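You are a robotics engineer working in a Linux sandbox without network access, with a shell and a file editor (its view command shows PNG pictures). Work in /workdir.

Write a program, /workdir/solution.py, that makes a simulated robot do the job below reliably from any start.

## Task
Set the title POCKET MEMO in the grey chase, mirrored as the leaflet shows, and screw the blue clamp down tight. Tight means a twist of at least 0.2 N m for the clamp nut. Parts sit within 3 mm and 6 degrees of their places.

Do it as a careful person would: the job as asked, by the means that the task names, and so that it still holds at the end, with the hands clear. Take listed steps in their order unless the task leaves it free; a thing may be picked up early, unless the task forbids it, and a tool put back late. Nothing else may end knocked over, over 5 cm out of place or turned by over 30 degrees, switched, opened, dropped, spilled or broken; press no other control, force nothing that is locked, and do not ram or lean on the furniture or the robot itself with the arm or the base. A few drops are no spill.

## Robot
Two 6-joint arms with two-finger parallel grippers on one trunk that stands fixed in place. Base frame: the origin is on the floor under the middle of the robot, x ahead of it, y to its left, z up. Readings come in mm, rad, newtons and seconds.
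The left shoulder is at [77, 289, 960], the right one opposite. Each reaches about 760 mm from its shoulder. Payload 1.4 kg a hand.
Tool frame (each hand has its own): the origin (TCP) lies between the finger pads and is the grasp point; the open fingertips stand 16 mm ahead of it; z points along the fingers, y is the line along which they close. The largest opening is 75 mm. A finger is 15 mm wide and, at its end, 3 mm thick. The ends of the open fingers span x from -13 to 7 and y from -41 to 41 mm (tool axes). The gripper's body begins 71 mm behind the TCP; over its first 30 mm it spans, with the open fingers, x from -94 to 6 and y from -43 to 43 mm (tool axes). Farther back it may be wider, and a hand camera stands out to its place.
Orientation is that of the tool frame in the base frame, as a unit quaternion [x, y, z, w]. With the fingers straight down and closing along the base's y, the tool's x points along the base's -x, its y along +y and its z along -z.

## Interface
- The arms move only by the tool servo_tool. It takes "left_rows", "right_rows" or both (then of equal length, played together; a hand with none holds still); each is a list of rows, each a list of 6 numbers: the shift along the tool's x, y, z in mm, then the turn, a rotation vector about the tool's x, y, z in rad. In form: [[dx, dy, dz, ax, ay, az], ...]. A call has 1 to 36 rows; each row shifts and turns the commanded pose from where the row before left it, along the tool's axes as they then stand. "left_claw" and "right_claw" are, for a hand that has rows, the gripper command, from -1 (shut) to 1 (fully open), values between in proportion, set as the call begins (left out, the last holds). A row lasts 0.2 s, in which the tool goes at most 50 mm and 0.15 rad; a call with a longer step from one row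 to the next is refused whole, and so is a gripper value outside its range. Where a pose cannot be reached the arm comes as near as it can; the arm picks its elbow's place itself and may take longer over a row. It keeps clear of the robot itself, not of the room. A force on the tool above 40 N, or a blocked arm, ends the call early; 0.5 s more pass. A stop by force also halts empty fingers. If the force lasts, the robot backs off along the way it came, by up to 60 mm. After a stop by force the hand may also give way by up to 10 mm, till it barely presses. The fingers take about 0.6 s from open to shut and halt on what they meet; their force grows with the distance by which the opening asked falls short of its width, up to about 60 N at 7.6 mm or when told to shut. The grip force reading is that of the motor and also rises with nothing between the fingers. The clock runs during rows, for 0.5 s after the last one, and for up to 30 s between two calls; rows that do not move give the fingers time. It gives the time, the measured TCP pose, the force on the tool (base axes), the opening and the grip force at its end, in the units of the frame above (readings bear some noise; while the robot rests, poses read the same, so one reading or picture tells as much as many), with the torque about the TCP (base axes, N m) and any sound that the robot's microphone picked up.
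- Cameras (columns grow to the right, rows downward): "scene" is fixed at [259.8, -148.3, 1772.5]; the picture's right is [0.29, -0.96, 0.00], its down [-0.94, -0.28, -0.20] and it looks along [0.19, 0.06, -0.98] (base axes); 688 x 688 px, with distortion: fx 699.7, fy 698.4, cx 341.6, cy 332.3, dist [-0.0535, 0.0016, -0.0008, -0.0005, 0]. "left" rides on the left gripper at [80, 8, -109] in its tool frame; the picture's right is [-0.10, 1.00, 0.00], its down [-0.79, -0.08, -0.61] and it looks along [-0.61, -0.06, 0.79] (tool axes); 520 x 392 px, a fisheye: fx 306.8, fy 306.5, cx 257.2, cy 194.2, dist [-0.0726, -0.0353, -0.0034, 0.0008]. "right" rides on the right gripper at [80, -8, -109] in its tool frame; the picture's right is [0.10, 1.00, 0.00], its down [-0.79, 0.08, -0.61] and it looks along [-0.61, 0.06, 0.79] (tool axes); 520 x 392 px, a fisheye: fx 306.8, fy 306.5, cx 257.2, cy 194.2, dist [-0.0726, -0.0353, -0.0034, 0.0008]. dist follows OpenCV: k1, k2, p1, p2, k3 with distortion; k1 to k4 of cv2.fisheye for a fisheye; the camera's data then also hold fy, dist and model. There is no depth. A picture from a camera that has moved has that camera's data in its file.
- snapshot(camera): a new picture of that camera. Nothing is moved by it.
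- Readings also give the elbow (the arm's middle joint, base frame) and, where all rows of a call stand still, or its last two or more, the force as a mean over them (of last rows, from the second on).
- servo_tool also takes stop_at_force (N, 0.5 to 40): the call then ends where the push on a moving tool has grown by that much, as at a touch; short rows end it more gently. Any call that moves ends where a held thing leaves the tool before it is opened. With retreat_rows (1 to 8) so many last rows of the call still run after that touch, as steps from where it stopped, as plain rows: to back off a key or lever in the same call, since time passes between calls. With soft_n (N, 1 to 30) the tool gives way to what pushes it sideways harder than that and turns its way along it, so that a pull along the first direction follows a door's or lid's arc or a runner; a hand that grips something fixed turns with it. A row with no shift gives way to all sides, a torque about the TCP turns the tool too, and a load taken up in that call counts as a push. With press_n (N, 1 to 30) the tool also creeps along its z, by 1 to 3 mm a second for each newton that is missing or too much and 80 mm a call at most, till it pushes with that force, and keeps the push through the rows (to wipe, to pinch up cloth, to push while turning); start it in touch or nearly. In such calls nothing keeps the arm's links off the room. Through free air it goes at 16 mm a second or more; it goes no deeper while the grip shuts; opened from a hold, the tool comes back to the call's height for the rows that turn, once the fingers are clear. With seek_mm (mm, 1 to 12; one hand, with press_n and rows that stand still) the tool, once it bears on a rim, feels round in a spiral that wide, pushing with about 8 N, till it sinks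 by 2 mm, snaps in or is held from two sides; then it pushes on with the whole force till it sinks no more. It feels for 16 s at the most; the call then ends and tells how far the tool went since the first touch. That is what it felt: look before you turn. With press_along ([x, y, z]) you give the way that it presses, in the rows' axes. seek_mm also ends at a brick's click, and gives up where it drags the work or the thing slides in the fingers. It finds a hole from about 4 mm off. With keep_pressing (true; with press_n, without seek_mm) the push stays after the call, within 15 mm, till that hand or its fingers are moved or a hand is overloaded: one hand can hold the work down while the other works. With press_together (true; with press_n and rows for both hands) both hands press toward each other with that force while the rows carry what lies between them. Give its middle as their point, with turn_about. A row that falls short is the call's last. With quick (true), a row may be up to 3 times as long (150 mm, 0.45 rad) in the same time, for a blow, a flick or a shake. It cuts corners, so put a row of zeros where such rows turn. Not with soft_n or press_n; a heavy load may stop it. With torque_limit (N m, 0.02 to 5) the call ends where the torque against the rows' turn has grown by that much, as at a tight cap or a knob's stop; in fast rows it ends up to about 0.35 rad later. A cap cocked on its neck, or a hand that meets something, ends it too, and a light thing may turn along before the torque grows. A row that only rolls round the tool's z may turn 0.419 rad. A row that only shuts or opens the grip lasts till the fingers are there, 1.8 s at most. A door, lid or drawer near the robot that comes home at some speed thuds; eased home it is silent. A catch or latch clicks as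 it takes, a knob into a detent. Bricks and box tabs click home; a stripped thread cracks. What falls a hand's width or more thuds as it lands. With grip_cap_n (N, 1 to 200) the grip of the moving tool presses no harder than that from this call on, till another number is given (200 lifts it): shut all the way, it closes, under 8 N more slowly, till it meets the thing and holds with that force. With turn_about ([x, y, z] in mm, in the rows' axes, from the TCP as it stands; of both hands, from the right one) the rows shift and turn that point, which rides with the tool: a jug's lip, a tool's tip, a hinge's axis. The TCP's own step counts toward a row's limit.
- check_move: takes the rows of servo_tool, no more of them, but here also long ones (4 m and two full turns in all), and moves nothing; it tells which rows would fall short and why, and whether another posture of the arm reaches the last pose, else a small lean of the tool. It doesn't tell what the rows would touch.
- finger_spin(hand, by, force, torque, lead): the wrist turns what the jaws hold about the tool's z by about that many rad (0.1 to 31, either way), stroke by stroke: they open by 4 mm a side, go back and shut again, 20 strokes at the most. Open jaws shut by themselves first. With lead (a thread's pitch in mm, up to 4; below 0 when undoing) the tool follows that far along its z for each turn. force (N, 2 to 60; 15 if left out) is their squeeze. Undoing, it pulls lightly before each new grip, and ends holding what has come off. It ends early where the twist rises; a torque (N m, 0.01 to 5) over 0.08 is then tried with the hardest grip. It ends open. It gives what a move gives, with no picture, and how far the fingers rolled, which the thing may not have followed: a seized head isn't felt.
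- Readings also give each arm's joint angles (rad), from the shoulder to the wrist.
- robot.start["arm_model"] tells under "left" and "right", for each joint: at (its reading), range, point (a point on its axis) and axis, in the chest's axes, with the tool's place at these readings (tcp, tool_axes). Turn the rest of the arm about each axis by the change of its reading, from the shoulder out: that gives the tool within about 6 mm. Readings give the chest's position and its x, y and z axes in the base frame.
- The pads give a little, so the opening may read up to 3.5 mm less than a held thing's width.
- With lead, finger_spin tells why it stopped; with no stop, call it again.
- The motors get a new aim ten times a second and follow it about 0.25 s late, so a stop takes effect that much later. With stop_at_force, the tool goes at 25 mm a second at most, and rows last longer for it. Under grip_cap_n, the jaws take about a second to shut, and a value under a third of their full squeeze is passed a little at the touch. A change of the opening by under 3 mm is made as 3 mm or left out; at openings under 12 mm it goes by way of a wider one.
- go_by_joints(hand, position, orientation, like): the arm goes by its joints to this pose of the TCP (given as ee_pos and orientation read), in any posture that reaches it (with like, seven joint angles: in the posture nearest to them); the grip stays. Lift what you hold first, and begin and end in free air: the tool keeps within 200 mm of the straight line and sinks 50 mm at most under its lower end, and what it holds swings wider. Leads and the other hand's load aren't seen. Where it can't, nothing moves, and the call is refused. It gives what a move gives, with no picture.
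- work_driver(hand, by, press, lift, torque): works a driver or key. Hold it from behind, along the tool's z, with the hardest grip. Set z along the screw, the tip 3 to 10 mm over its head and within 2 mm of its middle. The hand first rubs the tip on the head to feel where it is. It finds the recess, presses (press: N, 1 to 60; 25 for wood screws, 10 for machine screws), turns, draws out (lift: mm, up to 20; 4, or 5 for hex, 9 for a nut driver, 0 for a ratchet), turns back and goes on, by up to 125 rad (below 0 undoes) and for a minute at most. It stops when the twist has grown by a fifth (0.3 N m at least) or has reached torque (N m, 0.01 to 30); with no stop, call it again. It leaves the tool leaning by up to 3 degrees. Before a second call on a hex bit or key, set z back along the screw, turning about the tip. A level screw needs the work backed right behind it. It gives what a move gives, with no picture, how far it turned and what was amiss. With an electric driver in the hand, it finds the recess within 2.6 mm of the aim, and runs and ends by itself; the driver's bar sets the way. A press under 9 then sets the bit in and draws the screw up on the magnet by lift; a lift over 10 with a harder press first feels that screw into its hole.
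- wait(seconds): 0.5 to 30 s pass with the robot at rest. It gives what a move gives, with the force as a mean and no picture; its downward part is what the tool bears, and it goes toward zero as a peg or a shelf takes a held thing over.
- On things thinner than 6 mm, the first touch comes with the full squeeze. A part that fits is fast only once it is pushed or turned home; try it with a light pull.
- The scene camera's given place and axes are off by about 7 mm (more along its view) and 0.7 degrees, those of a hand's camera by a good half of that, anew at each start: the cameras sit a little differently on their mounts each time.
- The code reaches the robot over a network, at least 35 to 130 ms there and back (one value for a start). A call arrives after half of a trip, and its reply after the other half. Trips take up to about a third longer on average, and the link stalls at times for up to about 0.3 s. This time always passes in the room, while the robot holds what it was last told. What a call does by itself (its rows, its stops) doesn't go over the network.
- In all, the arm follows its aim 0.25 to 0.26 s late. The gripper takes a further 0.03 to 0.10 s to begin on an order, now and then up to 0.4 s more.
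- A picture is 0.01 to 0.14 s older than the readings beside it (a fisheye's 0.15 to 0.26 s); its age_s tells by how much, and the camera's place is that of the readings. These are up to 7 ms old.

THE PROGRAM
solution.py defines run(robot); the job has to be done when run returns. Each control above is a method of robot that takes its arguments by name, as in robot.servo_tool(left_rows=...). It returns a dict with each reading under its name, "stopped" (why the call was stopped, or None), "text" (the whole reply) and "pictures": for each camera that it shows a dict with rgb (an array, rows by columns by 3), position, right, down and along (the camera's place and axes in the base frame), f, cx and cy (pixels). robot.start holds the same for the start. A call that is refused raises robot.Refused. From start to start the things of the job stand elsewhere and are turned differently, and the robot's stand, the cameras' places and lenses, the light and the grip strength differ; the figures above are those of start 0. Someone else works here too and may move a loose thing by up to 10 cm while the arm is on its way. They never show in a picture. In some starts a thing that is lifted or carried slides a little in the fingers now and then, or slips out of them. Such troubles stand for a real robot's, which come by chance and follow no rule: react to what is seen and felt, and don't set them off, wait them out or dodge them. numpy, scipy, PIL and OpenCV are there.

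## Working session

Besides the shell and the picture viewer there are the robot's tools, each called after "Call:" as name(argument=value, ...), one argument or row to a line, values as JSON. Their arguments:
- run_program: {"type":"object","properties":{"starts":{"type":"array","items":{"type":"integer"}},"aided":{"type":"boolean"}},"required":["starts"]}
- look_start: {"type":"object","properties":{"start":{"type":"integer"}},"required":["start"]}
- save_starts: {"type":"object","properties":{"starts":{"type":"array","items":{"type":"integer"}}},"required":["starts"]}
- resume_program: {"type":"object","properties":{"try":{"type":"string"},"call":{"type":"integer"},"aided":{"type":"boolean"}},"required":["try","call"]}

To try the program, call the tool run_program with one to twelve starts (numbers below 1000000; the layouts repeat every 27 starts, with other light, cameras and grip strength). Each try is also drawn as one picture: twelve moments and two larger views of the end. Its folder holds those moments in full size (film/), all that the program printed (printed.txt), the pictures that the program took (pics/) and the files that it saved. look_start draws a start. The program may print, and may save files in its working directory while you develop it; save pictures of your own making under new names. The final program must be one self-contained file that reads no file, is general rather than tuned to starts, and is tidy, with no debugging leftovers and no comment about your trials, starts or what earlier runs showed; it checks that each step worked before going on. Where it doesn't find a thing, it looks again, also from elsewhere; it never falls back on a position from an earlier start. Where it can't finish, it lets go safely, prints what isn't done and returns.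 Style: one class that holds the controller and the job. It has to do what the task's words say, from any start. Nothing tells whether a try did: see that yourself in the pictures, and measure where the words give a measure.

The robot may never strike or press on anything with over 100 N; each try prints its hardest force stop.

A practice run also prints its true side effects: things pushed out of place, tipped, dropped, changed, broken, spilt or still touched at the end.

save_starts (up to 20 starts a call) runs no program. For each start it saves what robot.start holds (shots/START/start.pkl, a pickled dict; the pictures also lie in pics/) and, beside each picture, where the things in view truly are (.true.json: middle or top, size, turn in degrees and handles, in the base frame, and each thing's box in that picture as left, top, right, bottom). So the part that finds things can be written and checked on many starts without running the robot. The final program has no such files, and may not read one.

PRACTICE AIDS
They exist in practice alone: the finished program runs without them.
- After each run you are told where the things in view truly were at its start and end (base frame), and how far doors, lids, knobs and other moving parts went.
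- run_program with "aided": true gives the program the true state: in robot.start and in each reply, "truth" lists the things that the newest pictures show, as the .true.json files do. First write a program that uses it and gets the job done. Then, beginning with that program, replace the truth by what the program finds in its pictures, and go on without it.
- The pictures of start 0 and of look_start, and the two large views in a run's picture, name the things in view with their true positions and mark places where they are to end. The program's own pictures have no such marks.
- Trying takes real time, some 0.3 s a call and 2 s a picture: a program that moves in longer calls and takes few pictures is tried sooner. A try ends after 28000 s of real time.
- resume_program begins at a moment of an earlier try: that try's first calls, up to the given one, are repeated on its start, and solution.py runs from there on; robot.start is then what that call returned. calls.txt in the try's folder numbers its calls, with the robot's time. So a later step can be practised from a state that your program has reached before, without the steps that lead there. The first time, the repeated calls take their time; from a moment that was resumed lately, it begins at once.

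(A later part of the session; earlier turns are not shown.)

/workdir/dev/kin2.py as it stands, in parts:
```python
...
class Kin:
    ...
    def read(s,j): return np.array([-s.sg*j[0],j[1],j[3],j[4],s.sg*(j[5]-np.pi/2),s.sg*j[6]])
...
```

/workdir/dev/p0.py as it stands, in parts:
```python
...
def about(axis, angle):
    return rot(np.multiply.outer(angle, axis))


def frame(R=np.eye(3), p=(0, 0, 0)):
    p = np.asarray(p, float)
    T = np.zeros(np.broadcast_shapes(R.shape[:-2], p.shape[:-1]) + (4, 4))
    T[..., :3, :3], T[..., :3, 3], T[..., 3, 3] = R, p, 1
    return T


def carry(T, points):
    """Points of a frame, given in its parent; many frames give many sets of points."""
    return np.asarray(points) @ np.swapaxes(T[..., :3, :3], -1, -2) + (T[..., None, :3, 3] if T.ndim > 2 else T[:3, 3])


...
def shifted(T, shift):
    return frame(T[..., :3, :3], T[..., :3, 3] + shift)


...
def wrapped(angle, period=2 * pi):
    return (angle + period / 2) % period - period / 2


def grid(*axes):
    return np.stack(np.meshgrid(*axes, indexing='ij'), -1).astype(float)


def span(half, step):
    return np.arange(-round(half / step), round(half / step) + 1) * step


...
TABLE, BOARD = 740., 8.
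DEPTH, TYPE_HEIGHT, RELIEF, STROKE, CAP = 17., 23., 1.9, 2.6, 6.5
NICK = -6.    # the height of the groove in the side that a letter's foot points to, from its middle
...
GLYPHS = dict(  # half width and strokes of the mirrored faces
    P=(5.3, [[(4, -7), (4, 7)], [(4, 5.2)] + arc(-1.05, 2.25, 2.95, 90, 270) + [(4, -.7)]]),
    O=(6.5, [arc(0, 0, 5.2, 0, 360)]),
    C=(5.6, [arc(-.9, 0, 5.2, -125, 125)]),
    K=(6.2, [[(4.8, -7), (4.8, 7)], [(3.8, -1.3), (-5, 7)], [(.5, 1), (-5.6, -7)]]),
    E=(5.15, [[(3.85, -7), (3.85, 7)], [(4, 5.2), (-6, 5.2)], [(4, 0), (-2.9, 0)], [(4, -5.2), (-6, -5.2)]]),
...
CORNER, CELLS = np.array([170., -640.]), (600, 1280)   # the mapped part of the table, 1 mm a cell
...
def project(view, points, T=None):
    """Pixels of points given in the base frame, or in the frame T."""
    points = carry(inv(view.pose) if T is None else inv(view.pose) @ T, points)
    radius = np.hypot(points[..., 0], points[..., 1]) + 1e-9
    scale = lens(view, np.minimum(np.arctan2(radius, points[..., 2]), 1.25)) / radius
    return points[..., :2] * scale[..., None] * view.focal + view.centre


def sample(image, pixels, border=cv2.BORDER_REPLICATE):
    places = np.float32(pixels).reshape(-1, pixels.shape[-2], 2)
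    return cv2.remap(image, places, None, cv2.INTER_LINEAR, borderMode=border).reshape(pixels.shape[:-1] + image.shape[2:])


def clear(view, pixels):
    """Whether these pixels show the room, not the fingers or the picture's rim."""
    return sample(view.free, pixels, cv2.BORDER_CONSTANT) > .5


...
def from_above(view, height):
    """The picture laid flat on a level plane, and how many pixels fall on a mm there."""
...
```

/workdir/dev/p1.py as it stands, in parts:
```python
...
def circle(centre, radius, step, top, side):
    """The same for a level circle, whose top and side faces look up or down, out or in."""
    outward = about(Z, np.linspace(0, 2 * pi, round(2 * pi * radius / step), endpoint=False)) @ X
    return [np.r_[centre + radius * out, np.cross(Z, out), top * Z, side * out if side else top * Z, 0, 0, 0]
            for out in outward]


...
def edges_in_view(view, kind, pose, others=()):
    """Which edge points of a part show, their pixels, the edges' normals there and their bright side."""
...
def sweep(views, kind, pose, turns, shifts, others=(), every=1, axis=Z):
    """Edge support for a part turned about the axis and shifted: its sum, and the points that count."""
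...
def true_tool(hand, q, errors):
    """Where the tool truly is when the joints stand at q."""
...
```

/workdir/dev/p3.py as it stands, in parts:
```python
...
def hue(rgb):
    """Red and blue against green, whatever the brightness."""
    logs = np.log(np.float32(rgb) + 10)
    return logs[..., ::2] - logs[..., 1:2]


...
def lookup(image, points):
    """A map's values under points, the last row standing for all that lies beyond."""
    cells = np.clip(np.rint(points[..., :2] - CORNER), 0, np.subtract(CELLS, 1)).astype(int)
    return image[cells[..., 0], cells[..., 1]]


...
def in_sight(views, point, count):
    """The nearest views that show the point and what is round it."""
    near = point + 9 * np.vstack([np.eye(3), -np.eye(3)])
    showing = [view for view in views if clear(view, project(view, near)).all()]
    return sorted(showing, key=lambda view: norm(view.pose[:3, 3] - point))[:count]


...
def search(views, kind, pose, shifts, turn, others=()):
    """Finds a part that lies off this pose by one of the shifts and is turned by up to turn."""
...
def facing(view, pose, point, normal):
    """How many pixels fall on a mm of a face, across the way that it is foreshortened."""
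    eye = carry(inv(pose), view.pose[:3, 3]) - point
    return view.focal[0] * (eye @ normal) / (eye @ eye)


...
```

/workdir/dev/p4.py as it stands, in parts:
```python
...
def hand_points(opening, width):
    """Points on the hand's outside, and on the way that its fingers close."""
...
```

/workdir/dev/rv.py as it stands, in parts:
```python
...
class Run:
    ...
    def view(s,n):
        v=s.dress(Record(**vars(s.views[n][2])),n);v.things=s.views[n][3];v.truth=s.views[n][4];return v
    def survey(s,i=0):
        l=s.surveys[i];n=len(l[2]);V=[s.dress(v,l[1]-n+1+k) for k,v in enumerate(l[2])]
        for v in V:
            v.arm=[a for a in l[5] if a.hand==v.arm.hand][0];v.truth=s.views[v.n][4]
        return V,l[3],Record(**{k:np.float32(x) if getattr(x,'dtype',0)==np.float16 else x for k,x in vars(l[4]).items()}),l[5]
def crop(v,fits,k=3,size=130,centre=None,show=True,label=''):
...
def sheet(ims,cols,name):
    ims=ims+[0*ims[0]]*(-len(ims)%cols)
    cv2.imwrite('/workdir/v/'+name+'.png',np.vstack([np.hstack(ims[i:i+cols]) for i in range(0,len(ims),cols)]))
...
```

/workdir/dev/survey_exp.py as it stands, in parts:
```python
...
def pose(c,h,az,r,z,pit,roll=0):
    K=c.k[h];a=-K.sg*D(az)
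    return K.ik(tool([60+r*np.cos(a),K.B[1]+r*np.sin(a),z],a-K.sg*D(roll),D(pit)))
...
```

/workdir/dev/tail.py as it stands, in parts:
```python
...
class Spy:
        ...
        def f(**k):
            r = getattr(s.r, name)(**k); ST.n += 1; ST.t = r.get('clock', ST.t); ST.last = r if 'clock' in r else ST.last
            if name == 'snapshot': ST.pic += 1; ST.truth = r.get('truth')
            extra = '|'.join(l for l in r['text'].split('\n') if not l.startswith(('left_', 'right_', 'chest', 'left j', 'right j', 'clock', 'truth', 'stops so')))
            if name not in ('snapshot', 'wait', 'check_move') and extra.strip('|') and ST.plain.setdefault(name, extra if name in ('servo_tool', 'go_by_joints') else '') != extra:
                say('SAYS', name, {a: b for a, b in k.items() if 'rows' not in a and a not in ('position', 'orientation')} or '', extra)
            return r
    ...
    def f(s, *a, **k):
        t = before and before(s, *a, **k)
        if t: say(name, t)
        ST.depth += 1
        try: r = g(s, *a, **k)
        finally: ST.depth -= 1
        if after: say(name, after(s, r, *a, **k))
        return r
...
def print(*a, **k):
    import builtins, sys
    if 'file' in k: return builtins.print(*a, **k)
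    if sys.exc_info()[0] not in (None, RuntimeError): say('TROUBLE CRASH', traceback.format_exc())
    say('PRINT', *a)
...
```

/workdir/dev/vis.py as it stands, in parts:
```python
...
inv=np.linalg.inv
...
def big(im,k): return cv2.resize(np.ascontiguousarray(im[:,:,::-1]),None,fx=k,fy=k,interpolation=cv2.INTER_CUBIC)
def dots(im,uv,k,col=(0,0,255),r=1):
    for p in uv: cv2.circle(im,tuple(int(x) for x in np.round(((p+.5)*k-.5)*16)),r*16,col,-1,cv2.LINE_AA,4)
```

```bash
cd /workdir/dev; python3 - <<'E'
from rv import *
R=Run('029_start25')
v=R.view(121)
G=[l for l in R.log if l[0]=='glide' and l[1]==121]
T=true_tool('left',G[0][4],v.arm.errors)
V,things,ground,arms=R.survey(1)
P=carry(T,hand_points(16,16));low=P[P[:,2]<772]
print(low.min(0),low.max(0),lookup(ground.height,low).max(), low[low[:,2].argsort()][:20])
acc=np.zeros(CELLS+(3,));w=np.zeros(CELLS+(1,))+1e-9
for x in V:
    p,d=from_above(x,TABLE+8);acc+=p*d[...,None]**6;w+=d[...,None]**6
im=np.uint8(acc/w)[...,::-1].copy()
h=np.uint8(np.clip(ground.height*5,0,255));h=np.dstack([h,h,h])
for a in (im,h):
  for p in low: cv2.circle(a,tuple(np.int32((p[:2]-CORNER)[::-1])),1,(0,0,255),-1)
cv2.imwrite('../v/r.png',np.vstack([im[::-1,::-1][100:,:800],h[::-1,::-1][100:,:800]]))
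E
```

```text
[340.56 272.39 751.43] [449.85 417.06 772.  ] 12.0 [[364.03 281.93 751.43]
 [361.77 282.99 751.43]
 [361.77 282.99 751.43]
 [347.29 289.8  751.47]
 [347.29 289.8  751.47]
 [345.03 290.87 751.47]
 [367.21 286.86 753.17]
 [364.25 288.25 753.17]
 [364.25 288.25 753.17]
 [349.77 295.07 753.21]
 [349.77 295.07 753.21]
 [346.81 296.46 753.21]
 [371.03 292.78 755.25]
 [367.23 294.57 755.26]
 [367.23 294.57 755.26]
 [352.75 301.38 755.3 ]
 [352.75 301.38 755.3 ]
 [348.94 303.17 755.31]
 [361.8  277.16 755.65]
 [359.54 278.22 755.66]]
```

View /workdir/v/r.png

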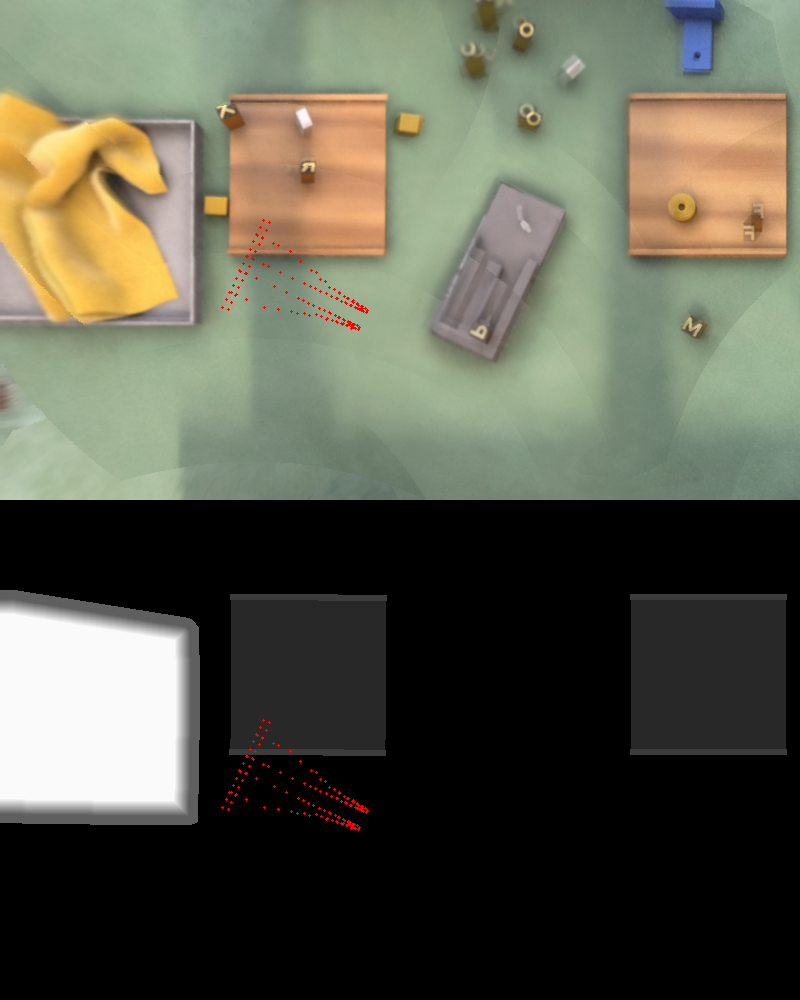

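```bash
cd /workdir; ls runs | wc -l; ls -d runs/0[0-2]* | sed 's/_start.*//' | uniq -c | tr '\n' ' '
```

```text
69
      1 runs/003       2 runs/004       1 runs/005       1 runs/006       1 runs/007       1 runs/008      12 runs/009       3 runs/010       1 runs/011       4 runs/012       1 runs/013       1 runs/014       1 runs/015       4 runs/016       3 runs/017       1 runs/018       2 runs/019       4 runs/020       1 runs/021       2 runs/022       2 runs/023       4 runs/024       2 runs/025       2 runs/026       2 runs/027       1 runs/028       8 runs/029 
```

```bash
cd /workdir/dev; python3 - <<'E'
from rv import *
# all descents with pitched tools: miss against the tail's clearance
rows=[]
for d in sorted(glob.glob('/workdir/runs/02*')):
    if not os.path.exists(d+'/log.pkl'): continue
    try: R=Run(d)
    except Exception: continue
    if not R.surveys: continue
    ground=R.surveys[0][4];H=np.float32(ground.height);arms={a.hand:a for a in R.surveys[0][5]}
    for l in R.log:
        if l[0]!='glide' or len(l)<9: continue
        e=arms[l[2]].errors
        T,G,S=true_tool(l[2],l[4],e),true_tool(l[2],l[8],e),true_tool(l[2],l[3],e)
        p=np.degrees(np.arcsin(T[2,0]))
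        if abs(p)<25 or S[2,3]-G[2,3]<15: continue
        P=hand_points(20,20);P=P[P[:,2]<-45]
        def c(T):
            W=carry(T,P);return (W[:,2]-TABLE-lookup(H,W)).min()
        rows.append((d[14:],l[1],round(-p),round(c(G),1),round(c(T),1),round(T[2,3]-G[2,3],1),l[6]))
for r in sorted(rows,key=lambda r:r[3])[:40]: print(*r)
E
```

```text
029_start12 102 -40 0.6 4.9 5.7 False
029_start0 229 -39 2.5 6.2 3.8 True
029_start0 230 -40 2.5 5.8 4.5 True
029_start0 232 -39 2.5 5.9 4.0 True
029_start0 231 -39 2.6 5.9 4.3 True
029_start25 121 -39 2.8 12.7 7.4 False
029_start15 114 45 3.1 8.0 0.4 True
029_start15 115 45 3.4 6.1 -0.5 True
029_start15 151 45 3.4 6.1 -1.5 True
029_start3 191 -39 3.4 3.5 -0.4 True
029_start25 248 46 3.6 1.6 0.1 True
029_start25 249 46 3.6 2.5 1.0 True
029_start15 116 45 3.7 4.3 0.5 True
029_start25 251 46 3.9 3.6 2.7 True
029_start25 381 45 3.9 3.1 -0.5 True
029_start25 212 45 4.0 6.3 3.2 True
029_start25 213 46 4.1 5.7 3.3 True
029_start25 214 46 4.1 5.4 3.6 True
029_start25 215 46 4.1 5.8 4.8 True
029_start25 250 46 4.1 3.5 1.7 True
029_start25 252 47 4.1 2.1 1.9 True
029_start25 382 45 4.1 2.8 -0.4 True
029_start25 383 46 4.2 3.2 0.8 True
029_start25 253 46 4.3 4.2 3.0 True
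029_start25 384 46 4.4 3.3 0.7 True
029_start25 211 45 4.5 5.8 2.2 True
029_start25 247 46 4.5 1.6 -1.1 True
029_start25 380 45 4.5 2.3 -1.5 True
029_start25 217 46 4.6 6.0 4.9 True
029_start25 385 46 4.6 3.9 1.4 True
029_start25 216 46 4.7 4.8 3.2 True
029_start25 386 46 5.0 3.4 1.2 True
029_start25 151 -39 5.2 10.3 5.5 True
029_start25 152 -39 5.2 10.3 6.1 True
029_start25 153 -39 5.2 10.0 5.3 True
029_start25 154 -39 5.2 10.2 4.7 True
029_start25 155 -39 5.3 10.3 4.1 True
029_start0 68 -39 6.0 11.8 -1.7 True
029_start0 69 -39 6.0 14.0 0.5 True
029_start12 97 45 6.0 3.2 -2.4 True
```

```bash
cd /workdir/dev; ./d 029 0 | grep "OFF\|TROUBLE\|SAYS" | cut -c1-150; ./d 029 0 | grep -B22 -m1 "not in its seat"; for s in 0 3 6 7 12 15 22 25; do echo == $s; ./d 029 $s | grep -B1 "nick side" | grep -v "^--" | sed 's/track O//' | cut -c1-110 | head -12; done
```

```text
174 p033 TROUBLE the P is not in its seat lastfit 0.39/95
339 p066 confirm O OFF [-0.5 -0.3 0.0|0.0 0.0 0.0]
404 p076 SAYS servo_tool stopped in row 13 (right hand): the held thing left the tool; the commanded pose is now the measured one
406 p076 TROUBLE stopped in row 13 (right hand): the held thing left the tool; the commanded pose is now the measured one lastfit 0.61/115
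548 p108 TROUBLE the fingers have missed the C lastfit 0.68/38
764 p149 confirm C OFF [-0.2 -0.3 0.0|0.0 0.0 0.0]
816 p158 SAYS go_by_joints {'hand': 'right'} stopped (right hand): the held thing left the tool; the commanded pose is now the measured one
817 p159 TROUBLE the K has slipped out of the fingers lastfit 0.62/117
962 p192 confirm K OFF [-1.1 -0.5 0.1|0.0 0.0 0.0]
1003 p197 confirm E OFF [-0.7 -0.6 0.1|0.0 0.0 0.0]
1016 p199 SAYS servo_tool stopped in row 8 (right hand): the held thing left the tool; the commanded pose is now the measured one
1018 p199 TROUBLE stopped in row 8 (right hand): the held thing left the tool; the commanded pose is now the measured one lastfit 0.55/114
1244 p241 confirm T OFF [-1.2 0.8 0.3|0.0 0.0 0.0]
1281 p246 confirm spacer OFF [-0.5 0.0 0.2|0.0 0.0 0.0]
1353 p257 confirm M OFF [-0.8 -0.5 0.3|0.0 0.0 0.0]
1424 p269 SAYS servo_tool stopped in row 8 (right hand): the held thing left the tool; the commanded pose is now the measured one
1426 p269 TROUBLE stopped in row 8 (right hand): the held thing left the tool; the commanded pose is now the measured one lastfit 0.62/134
1670 p314 confirm E OFF [-1.0 -0.2 -0.0|0.0 0.0 0.0]
1697 p318 SAYS servo_tool left hand out of reach, approached as far as the arm can: row 1 (row 1: the arm would meet the robot's body; short by 17.0 m
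1698 p318 SAYS servo_tool left hand out of reach, approached as far as the arm can: row 1 (row 1: the arm would meet the robot's body; short by 34.0 m
1704 p319 TROUBLE the M is not where it was lastfit 0.12/149
1902 p357 confirm M OFF [-0.6 -0.5 0.3|0.0 0.0 0.0]
1944 p363 confirm O OFF [-0.9 -0.4 0.1|0.0 0.0 0.0]
2018 p375 confirm spacer OFF [-1.2 -0.3 0.2|0.0 0.0 0.0]
2098 p389 SAYS servo_tool {'press_n': 4, 'seek_mm': 5} the right tool went since the first touch: [-0.1, -4.1, -15.6]|stopped in row 2 (right hand): i
2104 p391 TROUBLE a place is out of reach lastfit 0.42/602
2270 p425 SAYS servo_tool {'press_n': 4, 'seek_mm': 5} the right tool went since the first touch: [0.4, 0.2, 0.3]
2280 p427 confirm clamp OFF [-0.9 0.1 0.1|0.0 0.0 0.0]
2368 p439 SAYS servo_tool {'press_n': 4, 'seek_mm': 5} the right tool went since the first touch: [0.2, 0.4, -0.3]
2378 p441 confirm nut OFF [-0.9 0.0 -0.2|0.0 0.0 0.0]
2384 p442 confirm nut OFF [0.4 -0.5 -0.3|0.0 0.0 0.0]
2663 p454 SAYS servo_tool {'torque_limit': 0.6} stopped in row 23 (right hand): the held thing left the tool; the commanded pose is now the measured o
2699 p455 SAYS servo_tool {'torque_limit': 0.6} stopped in row 18 (right hand): the held thing left the tool; the commanded pose is now the measured o
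2738 p456 SAYS servo_tool {'torque_limit': 0.6} stopped in row 18 (right hand): the held thing left the tool; the commanded pose is now the measured o
2823 p459 confirm nut OFF [-0.6 -0.1 0.4|0.0 0.0 0.0]
134 p028 track chase 0.39/377 (270.0 1.9 752.4 y-125.0 t0.1) T:cha [ 0. -0.9 2.6] y-125 t0
134 p028 fill P ======== call 83
134 p028 take P right (455.1 -72.1 751.5 y121.1 t0.0) tool (456.6 -74.6 768.7 y121.1 t0.0) open 32 cost 0.0 call 83
141 p029 track P 0.72/112 (455.9 -74.1 751.6 y122.1 t0.2) T:p [0.1 2.1 0.4] y122 t0
144 p029 glide miss [0.5 -0.5 0.4|0.1 0.2 -0.0]
145 p030 track P 0.60/122 (456.3 -74.0 751.1 y121.7 t0.1) T:p [-0.3 2. 0.9] y122 t0
148 p030 glide miss [0.8 0.1 1.3|0.1 -0.3 -0.0] load 0.4
149 p031 check_grip 0.62/72 w15.6 at [ 2.3 -0. 17.4] pitch -0.0 T:p [-1.3 2. -0.4] y122 t0
156 p032 check_grip 0.54/74 w15.6 at [ 1.6 0. 18.7] pitch -0.5 T:p [-0.3 -2.2 1.7] y-125 t0
156 p032 track chase 0.41/366 (270.4 3.2 752.8 y-124.7 t0.7) T:cha [-0.4 -2.2 2.2] y-125 t0
156 p032 sight [-16.4 12.1 46.4|-0.9 -0.2 -0.5]
158 p032 glide miss [-0.2 0.2 0.9|-0.0 -0.1 -0.1] load 0.4
158 p032 steer to [-15. 11.8 15.5] lack [-0.1 -0.2 0.9]
161 p032 glide miss [-0.5 -4.1 -0.6|-0.7 0.4 -0.3] load 0.4
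161 p032 steer to [ 3. 19.3 15.5] lack [ 3.9 1.9 -0.6]
165 p032 glide miss [-1.8 -2.7 -0.4|-0.4 0.6 -0.3] load 0.4
165 p032 steer to [68.1 15.8 13.5] lack [ 3.5 -0. -0.4]
169 p032 glide miss [-0.6 0.1 0.7|-0.1 0.3 -0.0] load 0.4
169 p032 steer to [66.1 15.8 11.5] lack [ 0.3 -0.6 0.7]
173 p032 glide miss [0.6 0.7 1.1|0.1 -0.1 0.1]
174 p033 track chase 0.33/316 (273.3 6.6 753.2 y-125.1 t0.5) T:cha [-3.3 -5.6 1.8] y-125 t0
174 p033 track P 0.39/95 (246.2 -59.2 764.1 y-126.1 t0.5) T:p [-0.2 -1.8 1.9] y-125 t0
174 p033 TROUBLE the P is not in its seat lastfit 0.39/95
== 0
300 p061  0.64/126 (342.3 -63.7 751.2 y-42.0 t0.3) T:o [ 0.7 -1.3 0.8] y138 t0
300 p061 nick side -1 depth -0.044 detail 1.15
1908 p358  0.67/126 (471.1 -312.6 758.9 y-76.8 t0.1) T:o [-0.1 1.6 1.1] y-76 t0
1908 p358 nick side -1 depth 0.214 detail 1.19
== 3
260 p047  0.65/126 (351.0 80.6 751.5 y-139.6 t0.3) T:o [1. 2.4 0.5] y40 t0
260 p047 nick side -1 depth -0.038 detail 1.30
1166 p196  0.60/126 (354.1 169.0 751.7 y-178.5 t0.3) T:o [0.9 3. 0.3] y-178 t0
1166 p196 nick side -1 depth 0.134 detail 1.19
== 6
181 p035  0.67/126 (365.6 74.4 751.5 y32.5 t0.3) T:o [1.4 0.6 0.5] y-148 t0
181 p035 nick side 1 depth 0.136 detail 1.22
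983 p168  0.57/124 (665.4 178.4 751.0 y52.4 t0.2) T:o [ 2.6 -2.4 1. ] y-129 t0
983 p168 nick side 1 depth -0.045 detail 1.66
== 7
179 p035  0.53/126 (265.3 113.3 752.0 y-39.5 t0.4) T:o [1.7 0.7 0. ] y-38 t0
179 p035 nick side 1 depth -0.040 detail 1.66
== 12
305 p063  0.66/126 (275.6 -149.5 752.5 y10.8 t0.0) T:o [ 1.4 -2.5 -0.5] y-169 t0
305 p063 nick side -1 depth -0.039 detail 1.45
== 15
199 p039  0.70/126 (357.2 137.2 751.3 y25.5 t0.3) T:o [ 2.8 -2.2 0.7] y-154 t0
199 p039 nick side 1 depth 0.127 detail 1.21
== 22
455 p097  0.67/126 (366.8 125.2 751.1 y-87.9 t0.2) T:o [ 1.2 -0.2 0.9] y92 t0
455 p097 nick side -1 depth -0.047 detail 1.20
1567 p299  0.56/124 (610.3 312.6 750.7 y20.2 t0.3) T:o [ 1.7 -0.6 1.3] y-160 t0
1567 p299 nick side 1 depth 0.271 detail 1.63
== 25
317 p069  0.53/125 (548.2 110.7 751.4 y-11.0 t0.3) T:o [ 1.8 -1.7 0.6] y-13 t0
317 p069 nick side 1 depth -0.042 detail 1.52
```

```bash
cd /workdir/dev; python3 - <<'E'
from rv import *
ims=[]
for run,n,side in (('029_start6',168,1),('029_start6',35,1),('029_start22',299,1),('029_start25',69,1),('029_start3',196,-1),('029_start7',35,1)):
    R=Run(run);v=R.view(n);F=R.fits.get(n,[])
    ims.append(crop(v,F,4,70,show=False,label='%d'%n))
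    pts=grid(span(4, 1), [side * DEPTH / 2], NICK + span(3.5, .5))[:, 0]
    print(run,n,sample(v.rgb, project(v, pts, F[0].pose))[..., 0].mean(0).round())
    im=big(v.rgb,4);dots(im,project(v,pts[[0,-1]].reshape(-1,3),F[0].pose),4,(0,0,255))
    c=project(v,F[0].pose[None,:3,3])[0];x,y=np.clip(c-35,0,(450,322)).astype(int)*4;ims.append(im[y:y+280,x:x+280])
sheet(ims,4,'r')
E
./d 029 6 168 185 | grep -v glide | cut -c1-150; ./d 029 0 | grep -A30 "^20[89]. .*seek" | cut -c1-260 | head -12;  grep -h "4.1, -15.6" /workdir/runs/029_start0/dev.txt
```

```text
029_start6 168 [66. 68. 69. 70. 72. 75. 77. 78. 79. 80. 81. 81. 82. 82. 82.]
029_start6 35 [63. 64. 65. 65. 65. 62. 58. 56. 58. 62. 68. 73. 75. 76. 76.]
029_start22 299 [ 93.  96.  97.  99.  99.  95.  82.  73.  76.  90. 103. 108. 109. 110. 111.]
029_start25 69 [ 91.  93.  95.  97.  98. 100. 102. 105. 107. 107. 107. 107. 108. 109. 110.]
029_start3 196 [105. 106. 105. 103.  99.  94.  91.  93. 100. 110. 118. 124. 127. 129. 130.]
029_start7 35 [104. 104. 106. 108. 110. 112. 114. 115. 117. 118. 119. 120. 121. 121. 121.]
983 p168 track O 0.57/124 (665.4 178.4 751.0 y52.4 t0.2) T:o [ 2.6 -2.4 1. ] y-129 t0
983 p168 nick side 1 depth -0.045 detail 1.66
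983 p168 take O left (665.4 178.4 751.0 y52.4 t0.2) tool (659.9 182.6 765.5 y142.4 t39.0) open 36 cost 2.6 call 688
988 p169 track O 0.63/126 (666.8 178.1 751.7 y53.3 t0.2) T:o [ 1.2 -2.1 0.3] y-129 t0
991 p170 track O 0.69/94 (665.9 179.1 751.3 y53.8 t0.1) T:o [ 2.1 -3.1 0.7] y-129 t0
996 p171 track O 0.62/108 (665.9 179.1 751.1 y53.8 t0.2) T:o [ 2.1 -3.1 0.9] y-129 t0
1002 p172 check_grip 0.58/67 w13.0 at [ 2.3 -0.1 15.5] pitch -36.6 T:o [ 2.3 -1.9 -1.9] y-125 t0
1002 p172 put (344.2 -141.6 765.4 y-167.7 t39.2)
1008 p173 check_grip 0.68/38 w13.0 at [ 1.5 -0.1 18.2] pitch -44.2 T:o [-2.8 -3.6 0.8] y-78 t1
1015 p174 track O 0.61/126 (354.5 -142.3 752.3 y102.3 t0.2) T:o [-2.5 -1.7 -0.3] y-78 t0
1015 p174 take O right (354.5 -142.3 752.3 y102.3 t0.0) tool (354.9 -144.3 769.5 y102.3 t0.0) open 32 cost 0.0 call 714
1025 p175 track O 0.67/122 (352.0 -143.7 751.3 y102.4 t0.3) T:o [-0. -0.3 0.7] y-78 t0
1028 p176 track O 0.61/126 (352.3 -143.7 751.2 y102.3 t0.3) T:o [-0.3 -0.3 0.8] y-78 t0
1032 p177 check_grip 0.67/81 w15.8 at [ 2.6 0.1 18.6] pitch -0.7 T:o [-0.2 -0.5 -0. ] y-78 t1
1039 p178 check_grip 0.61/81 w15.8 at [ 2.6 0.1 18.8] pitch -0.6 T:o [ 0. -3.3 -0.3] y49 t0
1039 p178 track chase 0.44/1071 (297.9 -14.6 753.6 y-130.6 t0.3) T:cha [ 0.1 -2.4 1.4] y-131 t0
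1039 p178 sight [-15.3 -12.9 46.7|0.1 -0.2 -0.1]
1042 p178 steer to [-16. -11.8 15.5] lack [ 0. -0. -1.]
1044 p178 steer to [ 2. -19.3 15.5] lack [ 1.8 -2.7 -1.1]
1046 p178 steer to [ 14.1 -15.8 13.5] lack [ 4.5 0.4 -0.1]
1050 p178 steer to [ 12.1 -15.8 11.5] lack [ 1.6 0.1 -0.5]
1055 p179 track chase 0.44/1317 (297.5 -14.1 753.6 y-130.5 t0.3) T:cha [ 0.5 -2.9 1.4] y-131 t0
1055 p179 track O 0.69/107 (279.1 -10.8 765.1 y-130.9 t0.2) T:o [-0.1 -3.2 0.9] y50 t0
1055 p179 confirm O OFF [-1.7 -0.3 0.1|0.0 0.0 0.0]
1055 p179 fill spacer ======== call 740
1055 p179 take spacer left (322.3 330.1 750.6 y-63.0 t0.2) tool (322.8 330.3 764.0 y-153.0 t3.0) open 31 cost 1.4 call 740
1063 p180 track spacer 0.63/68 (322.7 331.1 750.2 y-61.7 t0.0) T:spa [ 0.3 -2.1 -0.2] y-63 t0
1067 p181 track spacer 0.38/69 (322.5 331.8 749.9 y-62.3 t0.1) T:spa [ 0.5 -2.8 0.1] y-63 t0
1073 p182 track spacer 0.45/68 (322.9 331.1 749.9 y-62.8 t0.3) T:spa [ 0.1 -2.1 0.1] y-63 t0
1077 p183 check_grip 0.76/19 w8.3 at [-0.1 0.1 12.2] pitch 2.8 T:spa [ 0.8 -2.4 -0.8] y-62 t0
1077 p183 put (352.4 -111.7 762.2 y-131.5 t2.8)
1083 p184 check_grip 0.82/19 w8.3 at [-0.1 0.1 12.3] pitch 2.9 T:spa [ 1.9 -2.4 -1. ] y-41 t0
1092 p185 track spacer 0.58/68 (351.2 -111.4 750.3 y-41.5 t0.1) T:spa [-0.2 -2.6 -0.3] y-42 t0
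1092 p185 take spacer right (351.2 -111.4 750.3 y138.5 t0.0) tool (354.6 -114.4 769.0 y138.5 t0.0) open 32 cost 0.0 call 768
2098 p389 SAYS servo_tool {'press_n': 4, 'seek_mm': 5} the right tool went since the first touch: [-0.1, -4.1, -15.6]|stopped in row 2 (right hand): it sank and bears aga
2101 p390 check_grip 0.51/125 w27.5 at [16. -0.2 6.6] pitch 16.3 T:cla [-1.6 -2.7 -0.8] y-125 t1
2101 p390 track chase 0.39/596 (269.6 1.2 753.7 y-124.7 t0.3) T:cha [ 0.4 -0.2 1.3] y-125 t0
2101 p390 sight [-41.2 0.7 12.4|-1.1 12.0 -0.6]
2103 p390 glide miss [-0.1 -0.7 -1.4|-0.1 0.1 -0.0] load 0.8
2104 p391 check_grip 0.61/125 w27.5 at [16.2 -0.3 5.9] pitch 16.4 T:cla [-1.5 -2.1 -2.9] y-125 t1
2104 p391 track chase 0.42/602 (269.2 1.4 754.3 y-124.5 t0.5) T:cha [ 0.8 -0.4 0.7] y-125 t0
2104 p391 sight [-41.2 1.1 43.9|-1.1 12.3 -0.6]
2104 p391 TROUBLE a place is out of reach lastfit 0.42/602
2104 p391 PRINT Looking again: a place is out of reach
2108 p391 glide miss [0.5 0.0 1.4|0.0 -0.0 -0.1] load 0.8
2108 p391 put (340.2 -194.5 764.6 y-175.7 t0.0)
 2098 p389  SAYS servo_tool {'press_n': 4, 'seek_mm': 5} the right tool went since the first touch: [-0.1, -4.1, -15.6]|stopped in row 2 (right hand): it sank and bears again, or is held from two sides; the commanded pose is now the measured one
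```

View /workdir/v/r.png

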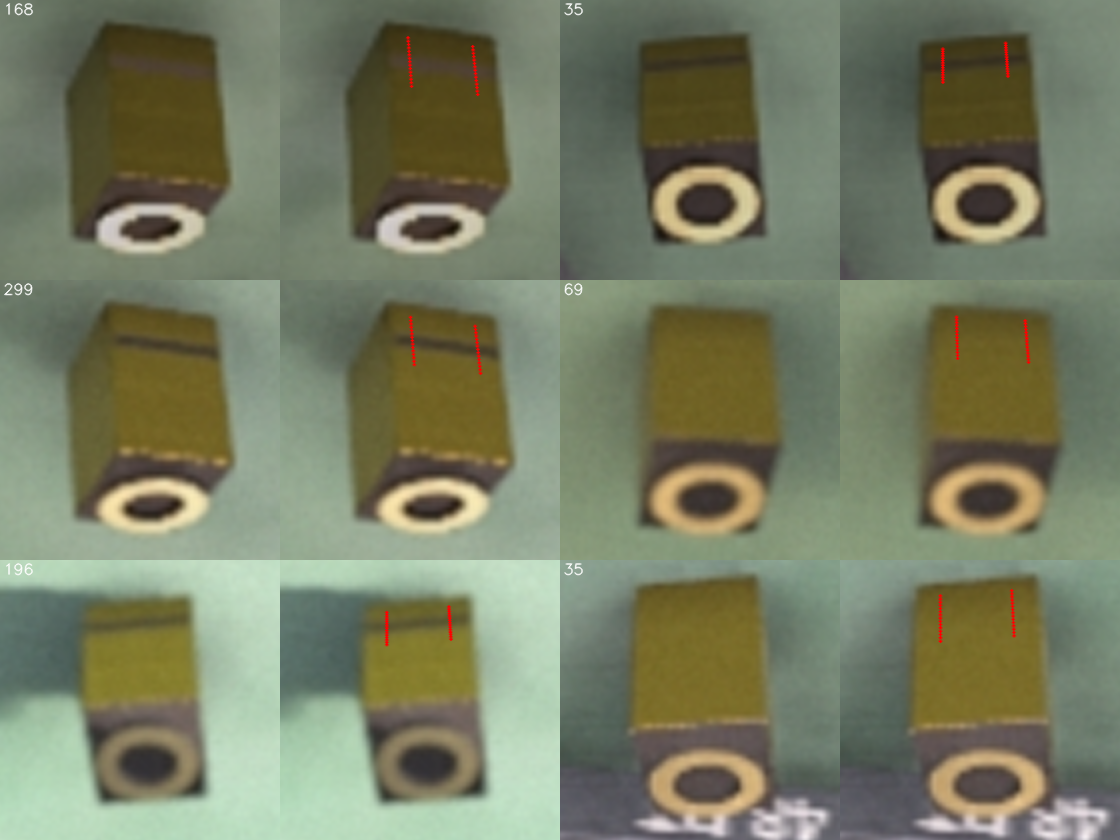

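```bash
cd /workdir/dev; python3 - <<'E'
from rv import *
for run in glob.glob('/workdir/runs/02[6-9]*'):
    if not os.path.exists(run+'/dev.txt'): continue
    L=open(run+'/dev.txt').read().split('\n');R=None
    for a,l in zip(L,L[1:]):
        m=re.search(r'p(\d+) +nick side (\S+) depth (\S+)',l)
        if not m: continue
        R=R or Run(run);n,side=int(m[1]),int(m[2]);v=R.view(n);F=R.fits[n][0]
        pts=grid(span(4, 1), [side * DEPTH / 2], NICK + span(3.5, .5))[:, 0]
        p=(hue(sample(v.rgb, project(v, pts, F.pose)))@(1,-1)).mean(0)
        y=re.search(r'y(\S+) t\S+\) T.* y(\S+) t',a)
        same=y and abs(wrapped(radians(float(y[1])-float(y[2]))))<1
        print(run[14:],n,'nick' if y and (side<0)==same else '-',m[3],'%.3f'%(np.minimum(p[:-8],p[8:])-p[4:-4]).max(),p.mean().round(2))
E
python3 rv.py 029_start0 33 32 -s 260 -k 2 -c 2
```

```text
029_start12 63 - -0.039 -0.006 0.72
027_start16 77 nick 0.113 0.296 0.59
027_start16 233 - -0.048 -0.010 0.83
029_start6 35 nick 0.136 0.220 0.66
029_start6 168 nick -0.045 0.442 0.76
029_start3 47 - -0.038 -0.024 0.68
029_start3 196 nick 0.134 0.159 0.7
029_start22 97 - -0.047 0.003 0.87
029_start22 299 nick 0.271 0.383 0.76
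029_start25 69 - -0.042 -0.018 0.91
029_start0 61 - -0.044 -0.015 0.77
029_start0 358 nick 0.214 0.072 1.0
027_start19 64 nick 0.262 0.334 1.01
027_start19 148 nick 0.262 0.165 0.67
027_start19 179 nick 0.274 0.214 0.67
029_start7 35 - -0.040 0.001 0.93
029_start15 39 nick 0.127 0.265 0.64
```

View /workdir/v/r.png

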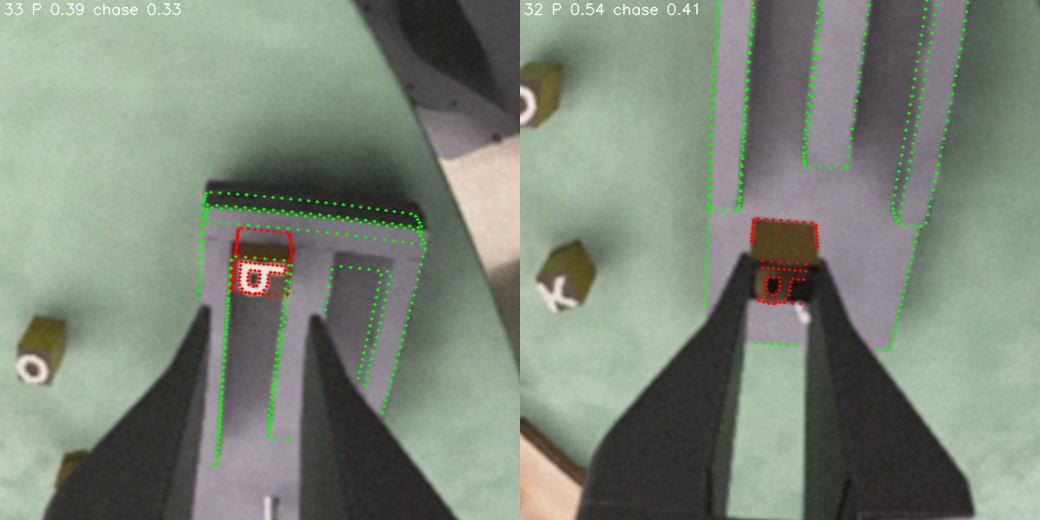

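```bash
cd /workdir/dev; python3 - <<'E'
from rv import *
ims=[]
for run,n in (('029_start0',33),('029_start25',40),('029_start15',38),('029_start6',34)):
    R=Run(run);v=R.view(n);prev=v.things[0].pose
    F=[f for f in R.fits[n] if f.kind=='chase'][0];P=[f for f in R.fits[n] if f.kind!='chase'][0]
    steps=span(9,1)
    base=shifted(F.pose,F.pose[:3,0]*(inv(F.pose)@prev)[0,3])
    s=sweep([v],'ends',base,[0],np.outer(steps,base[:3,0]))[0][0]
    print(run,'fit at %.1f'%(inv(base)@F.pose)[0,3],'P says %.1f'%((inv(base)@P.pose)[0,3]-65.1),s.round())
    im=big(v.rgb,4);dots(im,edges_in_view(v,'chase',base)[1],4,(0,0,255))
    c=project(v,carry(base,[[75,0,0]]))[0];x,y=np.clip(c-(75,45),0,(370,302)).astype(int)*4;ims.append(im[y:y+360,x:x+600])
sheet(ims,2,'r')
E
```

```text
029_start0 fit at -4.4 P says -0.1 [ 12.  -7. -14.   8.  22.  18.  -2. -19.  -6.  15.  18.   5. -12.  -6.  -1.  -0.  -6.  -8.  -3.]
029_start25 fit at -1.1 P says -2.6 [-15.  -7.  12.  17.   8. -12. -15.  11.  23.  14.  -7.  -4.  -2.   0.  -3.  -5.  -0.  -1.   1.]
029_start15 fit at -1.0 P says -1.8 [ -9. -11.  11.  20.  11. -11. -19.   7.  20.  13. -11.  -5.   2.   1.  -6.  -6.   0.   1.   3.]
029_start6 fit at -0.1 P says -0.8 [  4. -17.  -6.  17.  19.   8. -15. -18.   9.  24.  11. -15.  -5.   4.   5.  -4.  -7.   1.   3.]
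```

View /workdir/v/r.png

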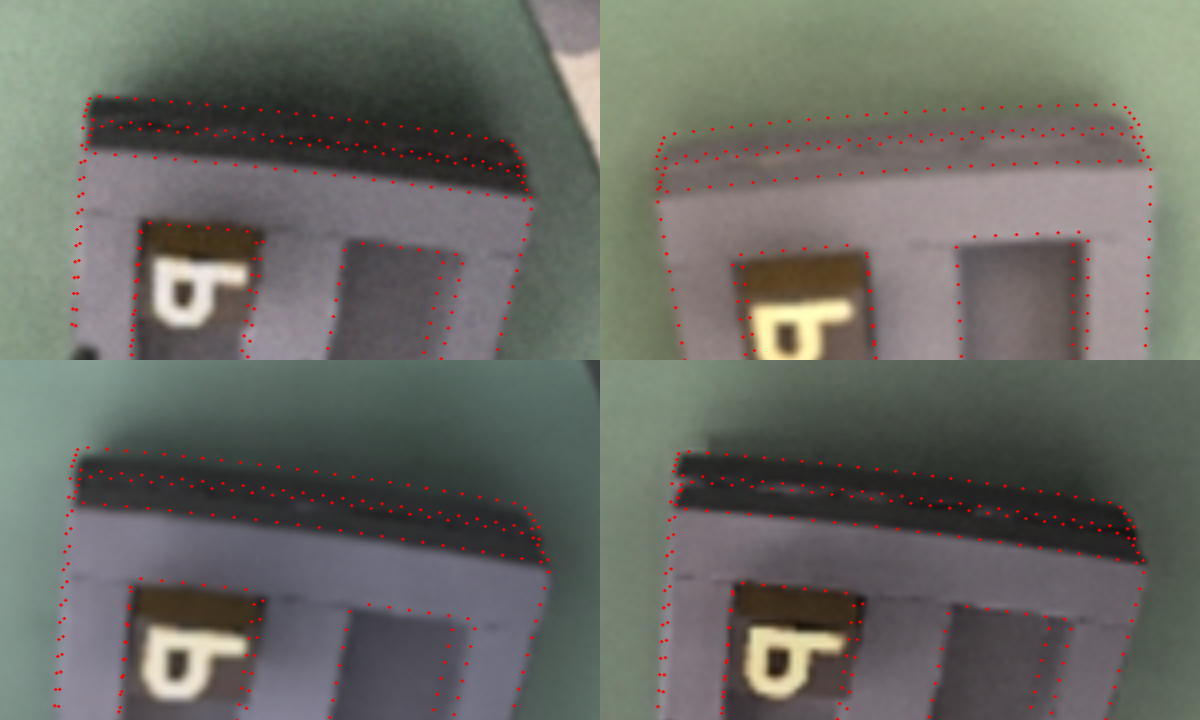

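```bash
cd /workdir/dev; cat > a.py <<'E'
from rv import *
P=grid(span(4.5,1.5),span(4.5,1.5),[TYPE_HEIGHT/2-1]).reshape(-1,3)
def feat(v,pose):
    d=facing(v,pose,Z*TYPE_HEIGHT/2,Z);px=project(v,P,pose)
    if d<.35 or not clear(v,px).all(): return None
    s=np.float32(sample(v.rgb,px));y=hue(s)@(1,-1)
    return d,s[:,0].std()/s[:,0].mean(),y.mean(),np.percentile(y,15),s[:,0].mean(),np.percentile(s[:,0],15)
pos,neg=[],[]
for run in ('029_start12','029_start15','029_start25','029_start0','029_start3'):
    R=Run(run)
    for n,F in R.fits.items():
        for f in F:
            if f.kind not in GLYPHS and f.kind!='block': continue
            tr=[t for t in R.views[n][4] if 'letter' in t['name'] and norm(np.array(t['centre'])-f.pose[:3,3])<8]
            if f.kind in GLYPHS and n%3 and abs(f.pose[2,2])>.9: continue
            v=R.view(n)
            if f.kind in GLYPHS:
                a=feat(v,f.pose);b=feat(v,f.pose@frame(about(X,pi),-RELIEF*Z))
                if a: pos.append(a)
                if b: neg.append(b)
            elif abs(f.pose[2,2])>.9 and n%2:
                b=feat(v,f.pose if f.pose[2,2]>0 else f.pose@frame(about(X,pi),-RELIEF*Z))
                if b: neg.append(b)
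    for i in range(min(3,len(R.surveys))):
      V,T,g,_=R.survey(i)
      for t in T:
        if t.kind in GLYPHS and t.seat is None or t.kind=='block' and abs(t.pose[2,2])>.9:
            for v in in_sight(V,t.pose[:3,3],5):
                a=feat(v,t.pose);b=feat(v,t.pose@frame(about(X,pi),-RELIEF*Z))
                if a: (neg if t.kind=='block' else pos).append(a)
                if b: neg.append(b)
for n,a in (('face',np.array(pos)),('foot',np.array(neg))):
    print(n,len(a));print(np.percentile(a,[0,2,10,50,90,98,100],axis=0))
print(np.array(neg)[np.argsort(-np.array(neg)[:,1])[:12]])
print(np.array(pos)[np.argsort(np.array(pos)[:,1])[:12]])
E
python3 a.py
```

```text
face 747
[[  0.35   0.06   0.01  -0.02  51.59  26.2 ]
 [  0.46   0.13   0.07   0.02  83.35  41.94]
 [  0.59   0.18   0.1    0.06 124.92  75.  ]
 [  0.96   0.28   0.26   0.19 173.49 106.6 ]
 [  1.54   0.4    0.42   0.36 197.56 148.92]
 [  1.88   0.5    0.47   0.4  211.08 173.74]
 [  2.28   0.7    0.56   0.5  225.08 194.2 ]]
foot 249
[[  0.54   0.    -0.06  -0.07  50.98  47.  ]
 [  1.03   0.    -0.04  -0.05  60.39  52.19]
 [  1.49   0.01   0.     0.    68.69  59.  ]
 [  1.69   0.04   0.85   0.8  169.02 161.2 ]
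 [  2.08   0.19   1.     1.01 244.99 243.  ]
 [  2.13   0.27   1.05   1.03 254.04 253.  ]
 [  2.15   0.29   1.14   1.11 254.33 254.  ]]
[[ 2.12  0.29  0.78  0.7  67.08 52.  ]
 [ 2.08  0.29  0.78  0.66 71.51 54.2 ]
 [ 2.13  0.28  0.74  0.65 62.   50.2 ]
 [ 2.12  0.28  0.74  0.61 60.33 47.  ]
 [ 2.1   0.27  0.8   0.72 73.24 58.  ]
 [ 2.06  0.27  0.82  0.73 77.18 61.  ]
 [ 2.13  0.26  0.76  0.66 60.14 49.  ]
 [ 2.15  0.25  0.83  0.76 81.82 66.2 ]
 [ 2.13  0.25  0.75  0.66 63.16 52.2 ]
 [ 2.11  0.25  0.75  0.68 68.78 55.2 ]
 [ 2.1   0.25  0.8   0.71 71.2  58.  ]
 [ 2.15  0.25  0.79  0.72 70.76 58.2 ]]
[[  0.43   0.06   0.3    0.21 206.98 193.4 ]
 [  0.57   0.09   0.25   0.18 221.27 194.2 ]
 [  0.7    0.1    0.21   0.14 198.45 178.6 ]
 [  0.46   0.1    0.3    0.26 201.16 184.2 ]
 [  0.68   0.1    0.21   0.13 207.57 186.2 ]
 [  0.5    0.1    0.12   0.08 185.8  170.8 ]
 [  0.71   0.1    0.19   0.15 199.61 178.2 ]
 [  0.43   0.11   0.1    0.08 185.27 161.4 ]
 [  0.65   0.11   0.2    0.15 195.29 173.4 ]
 [  0.69   0.11   0.31   0.28 124.14 108.4 ]
 [  0.38   0.11   0.26   0.24 203.57 177.2 ]
 [  0.92   0.12   0.24   0.2  123.08 106.4 ]]
```

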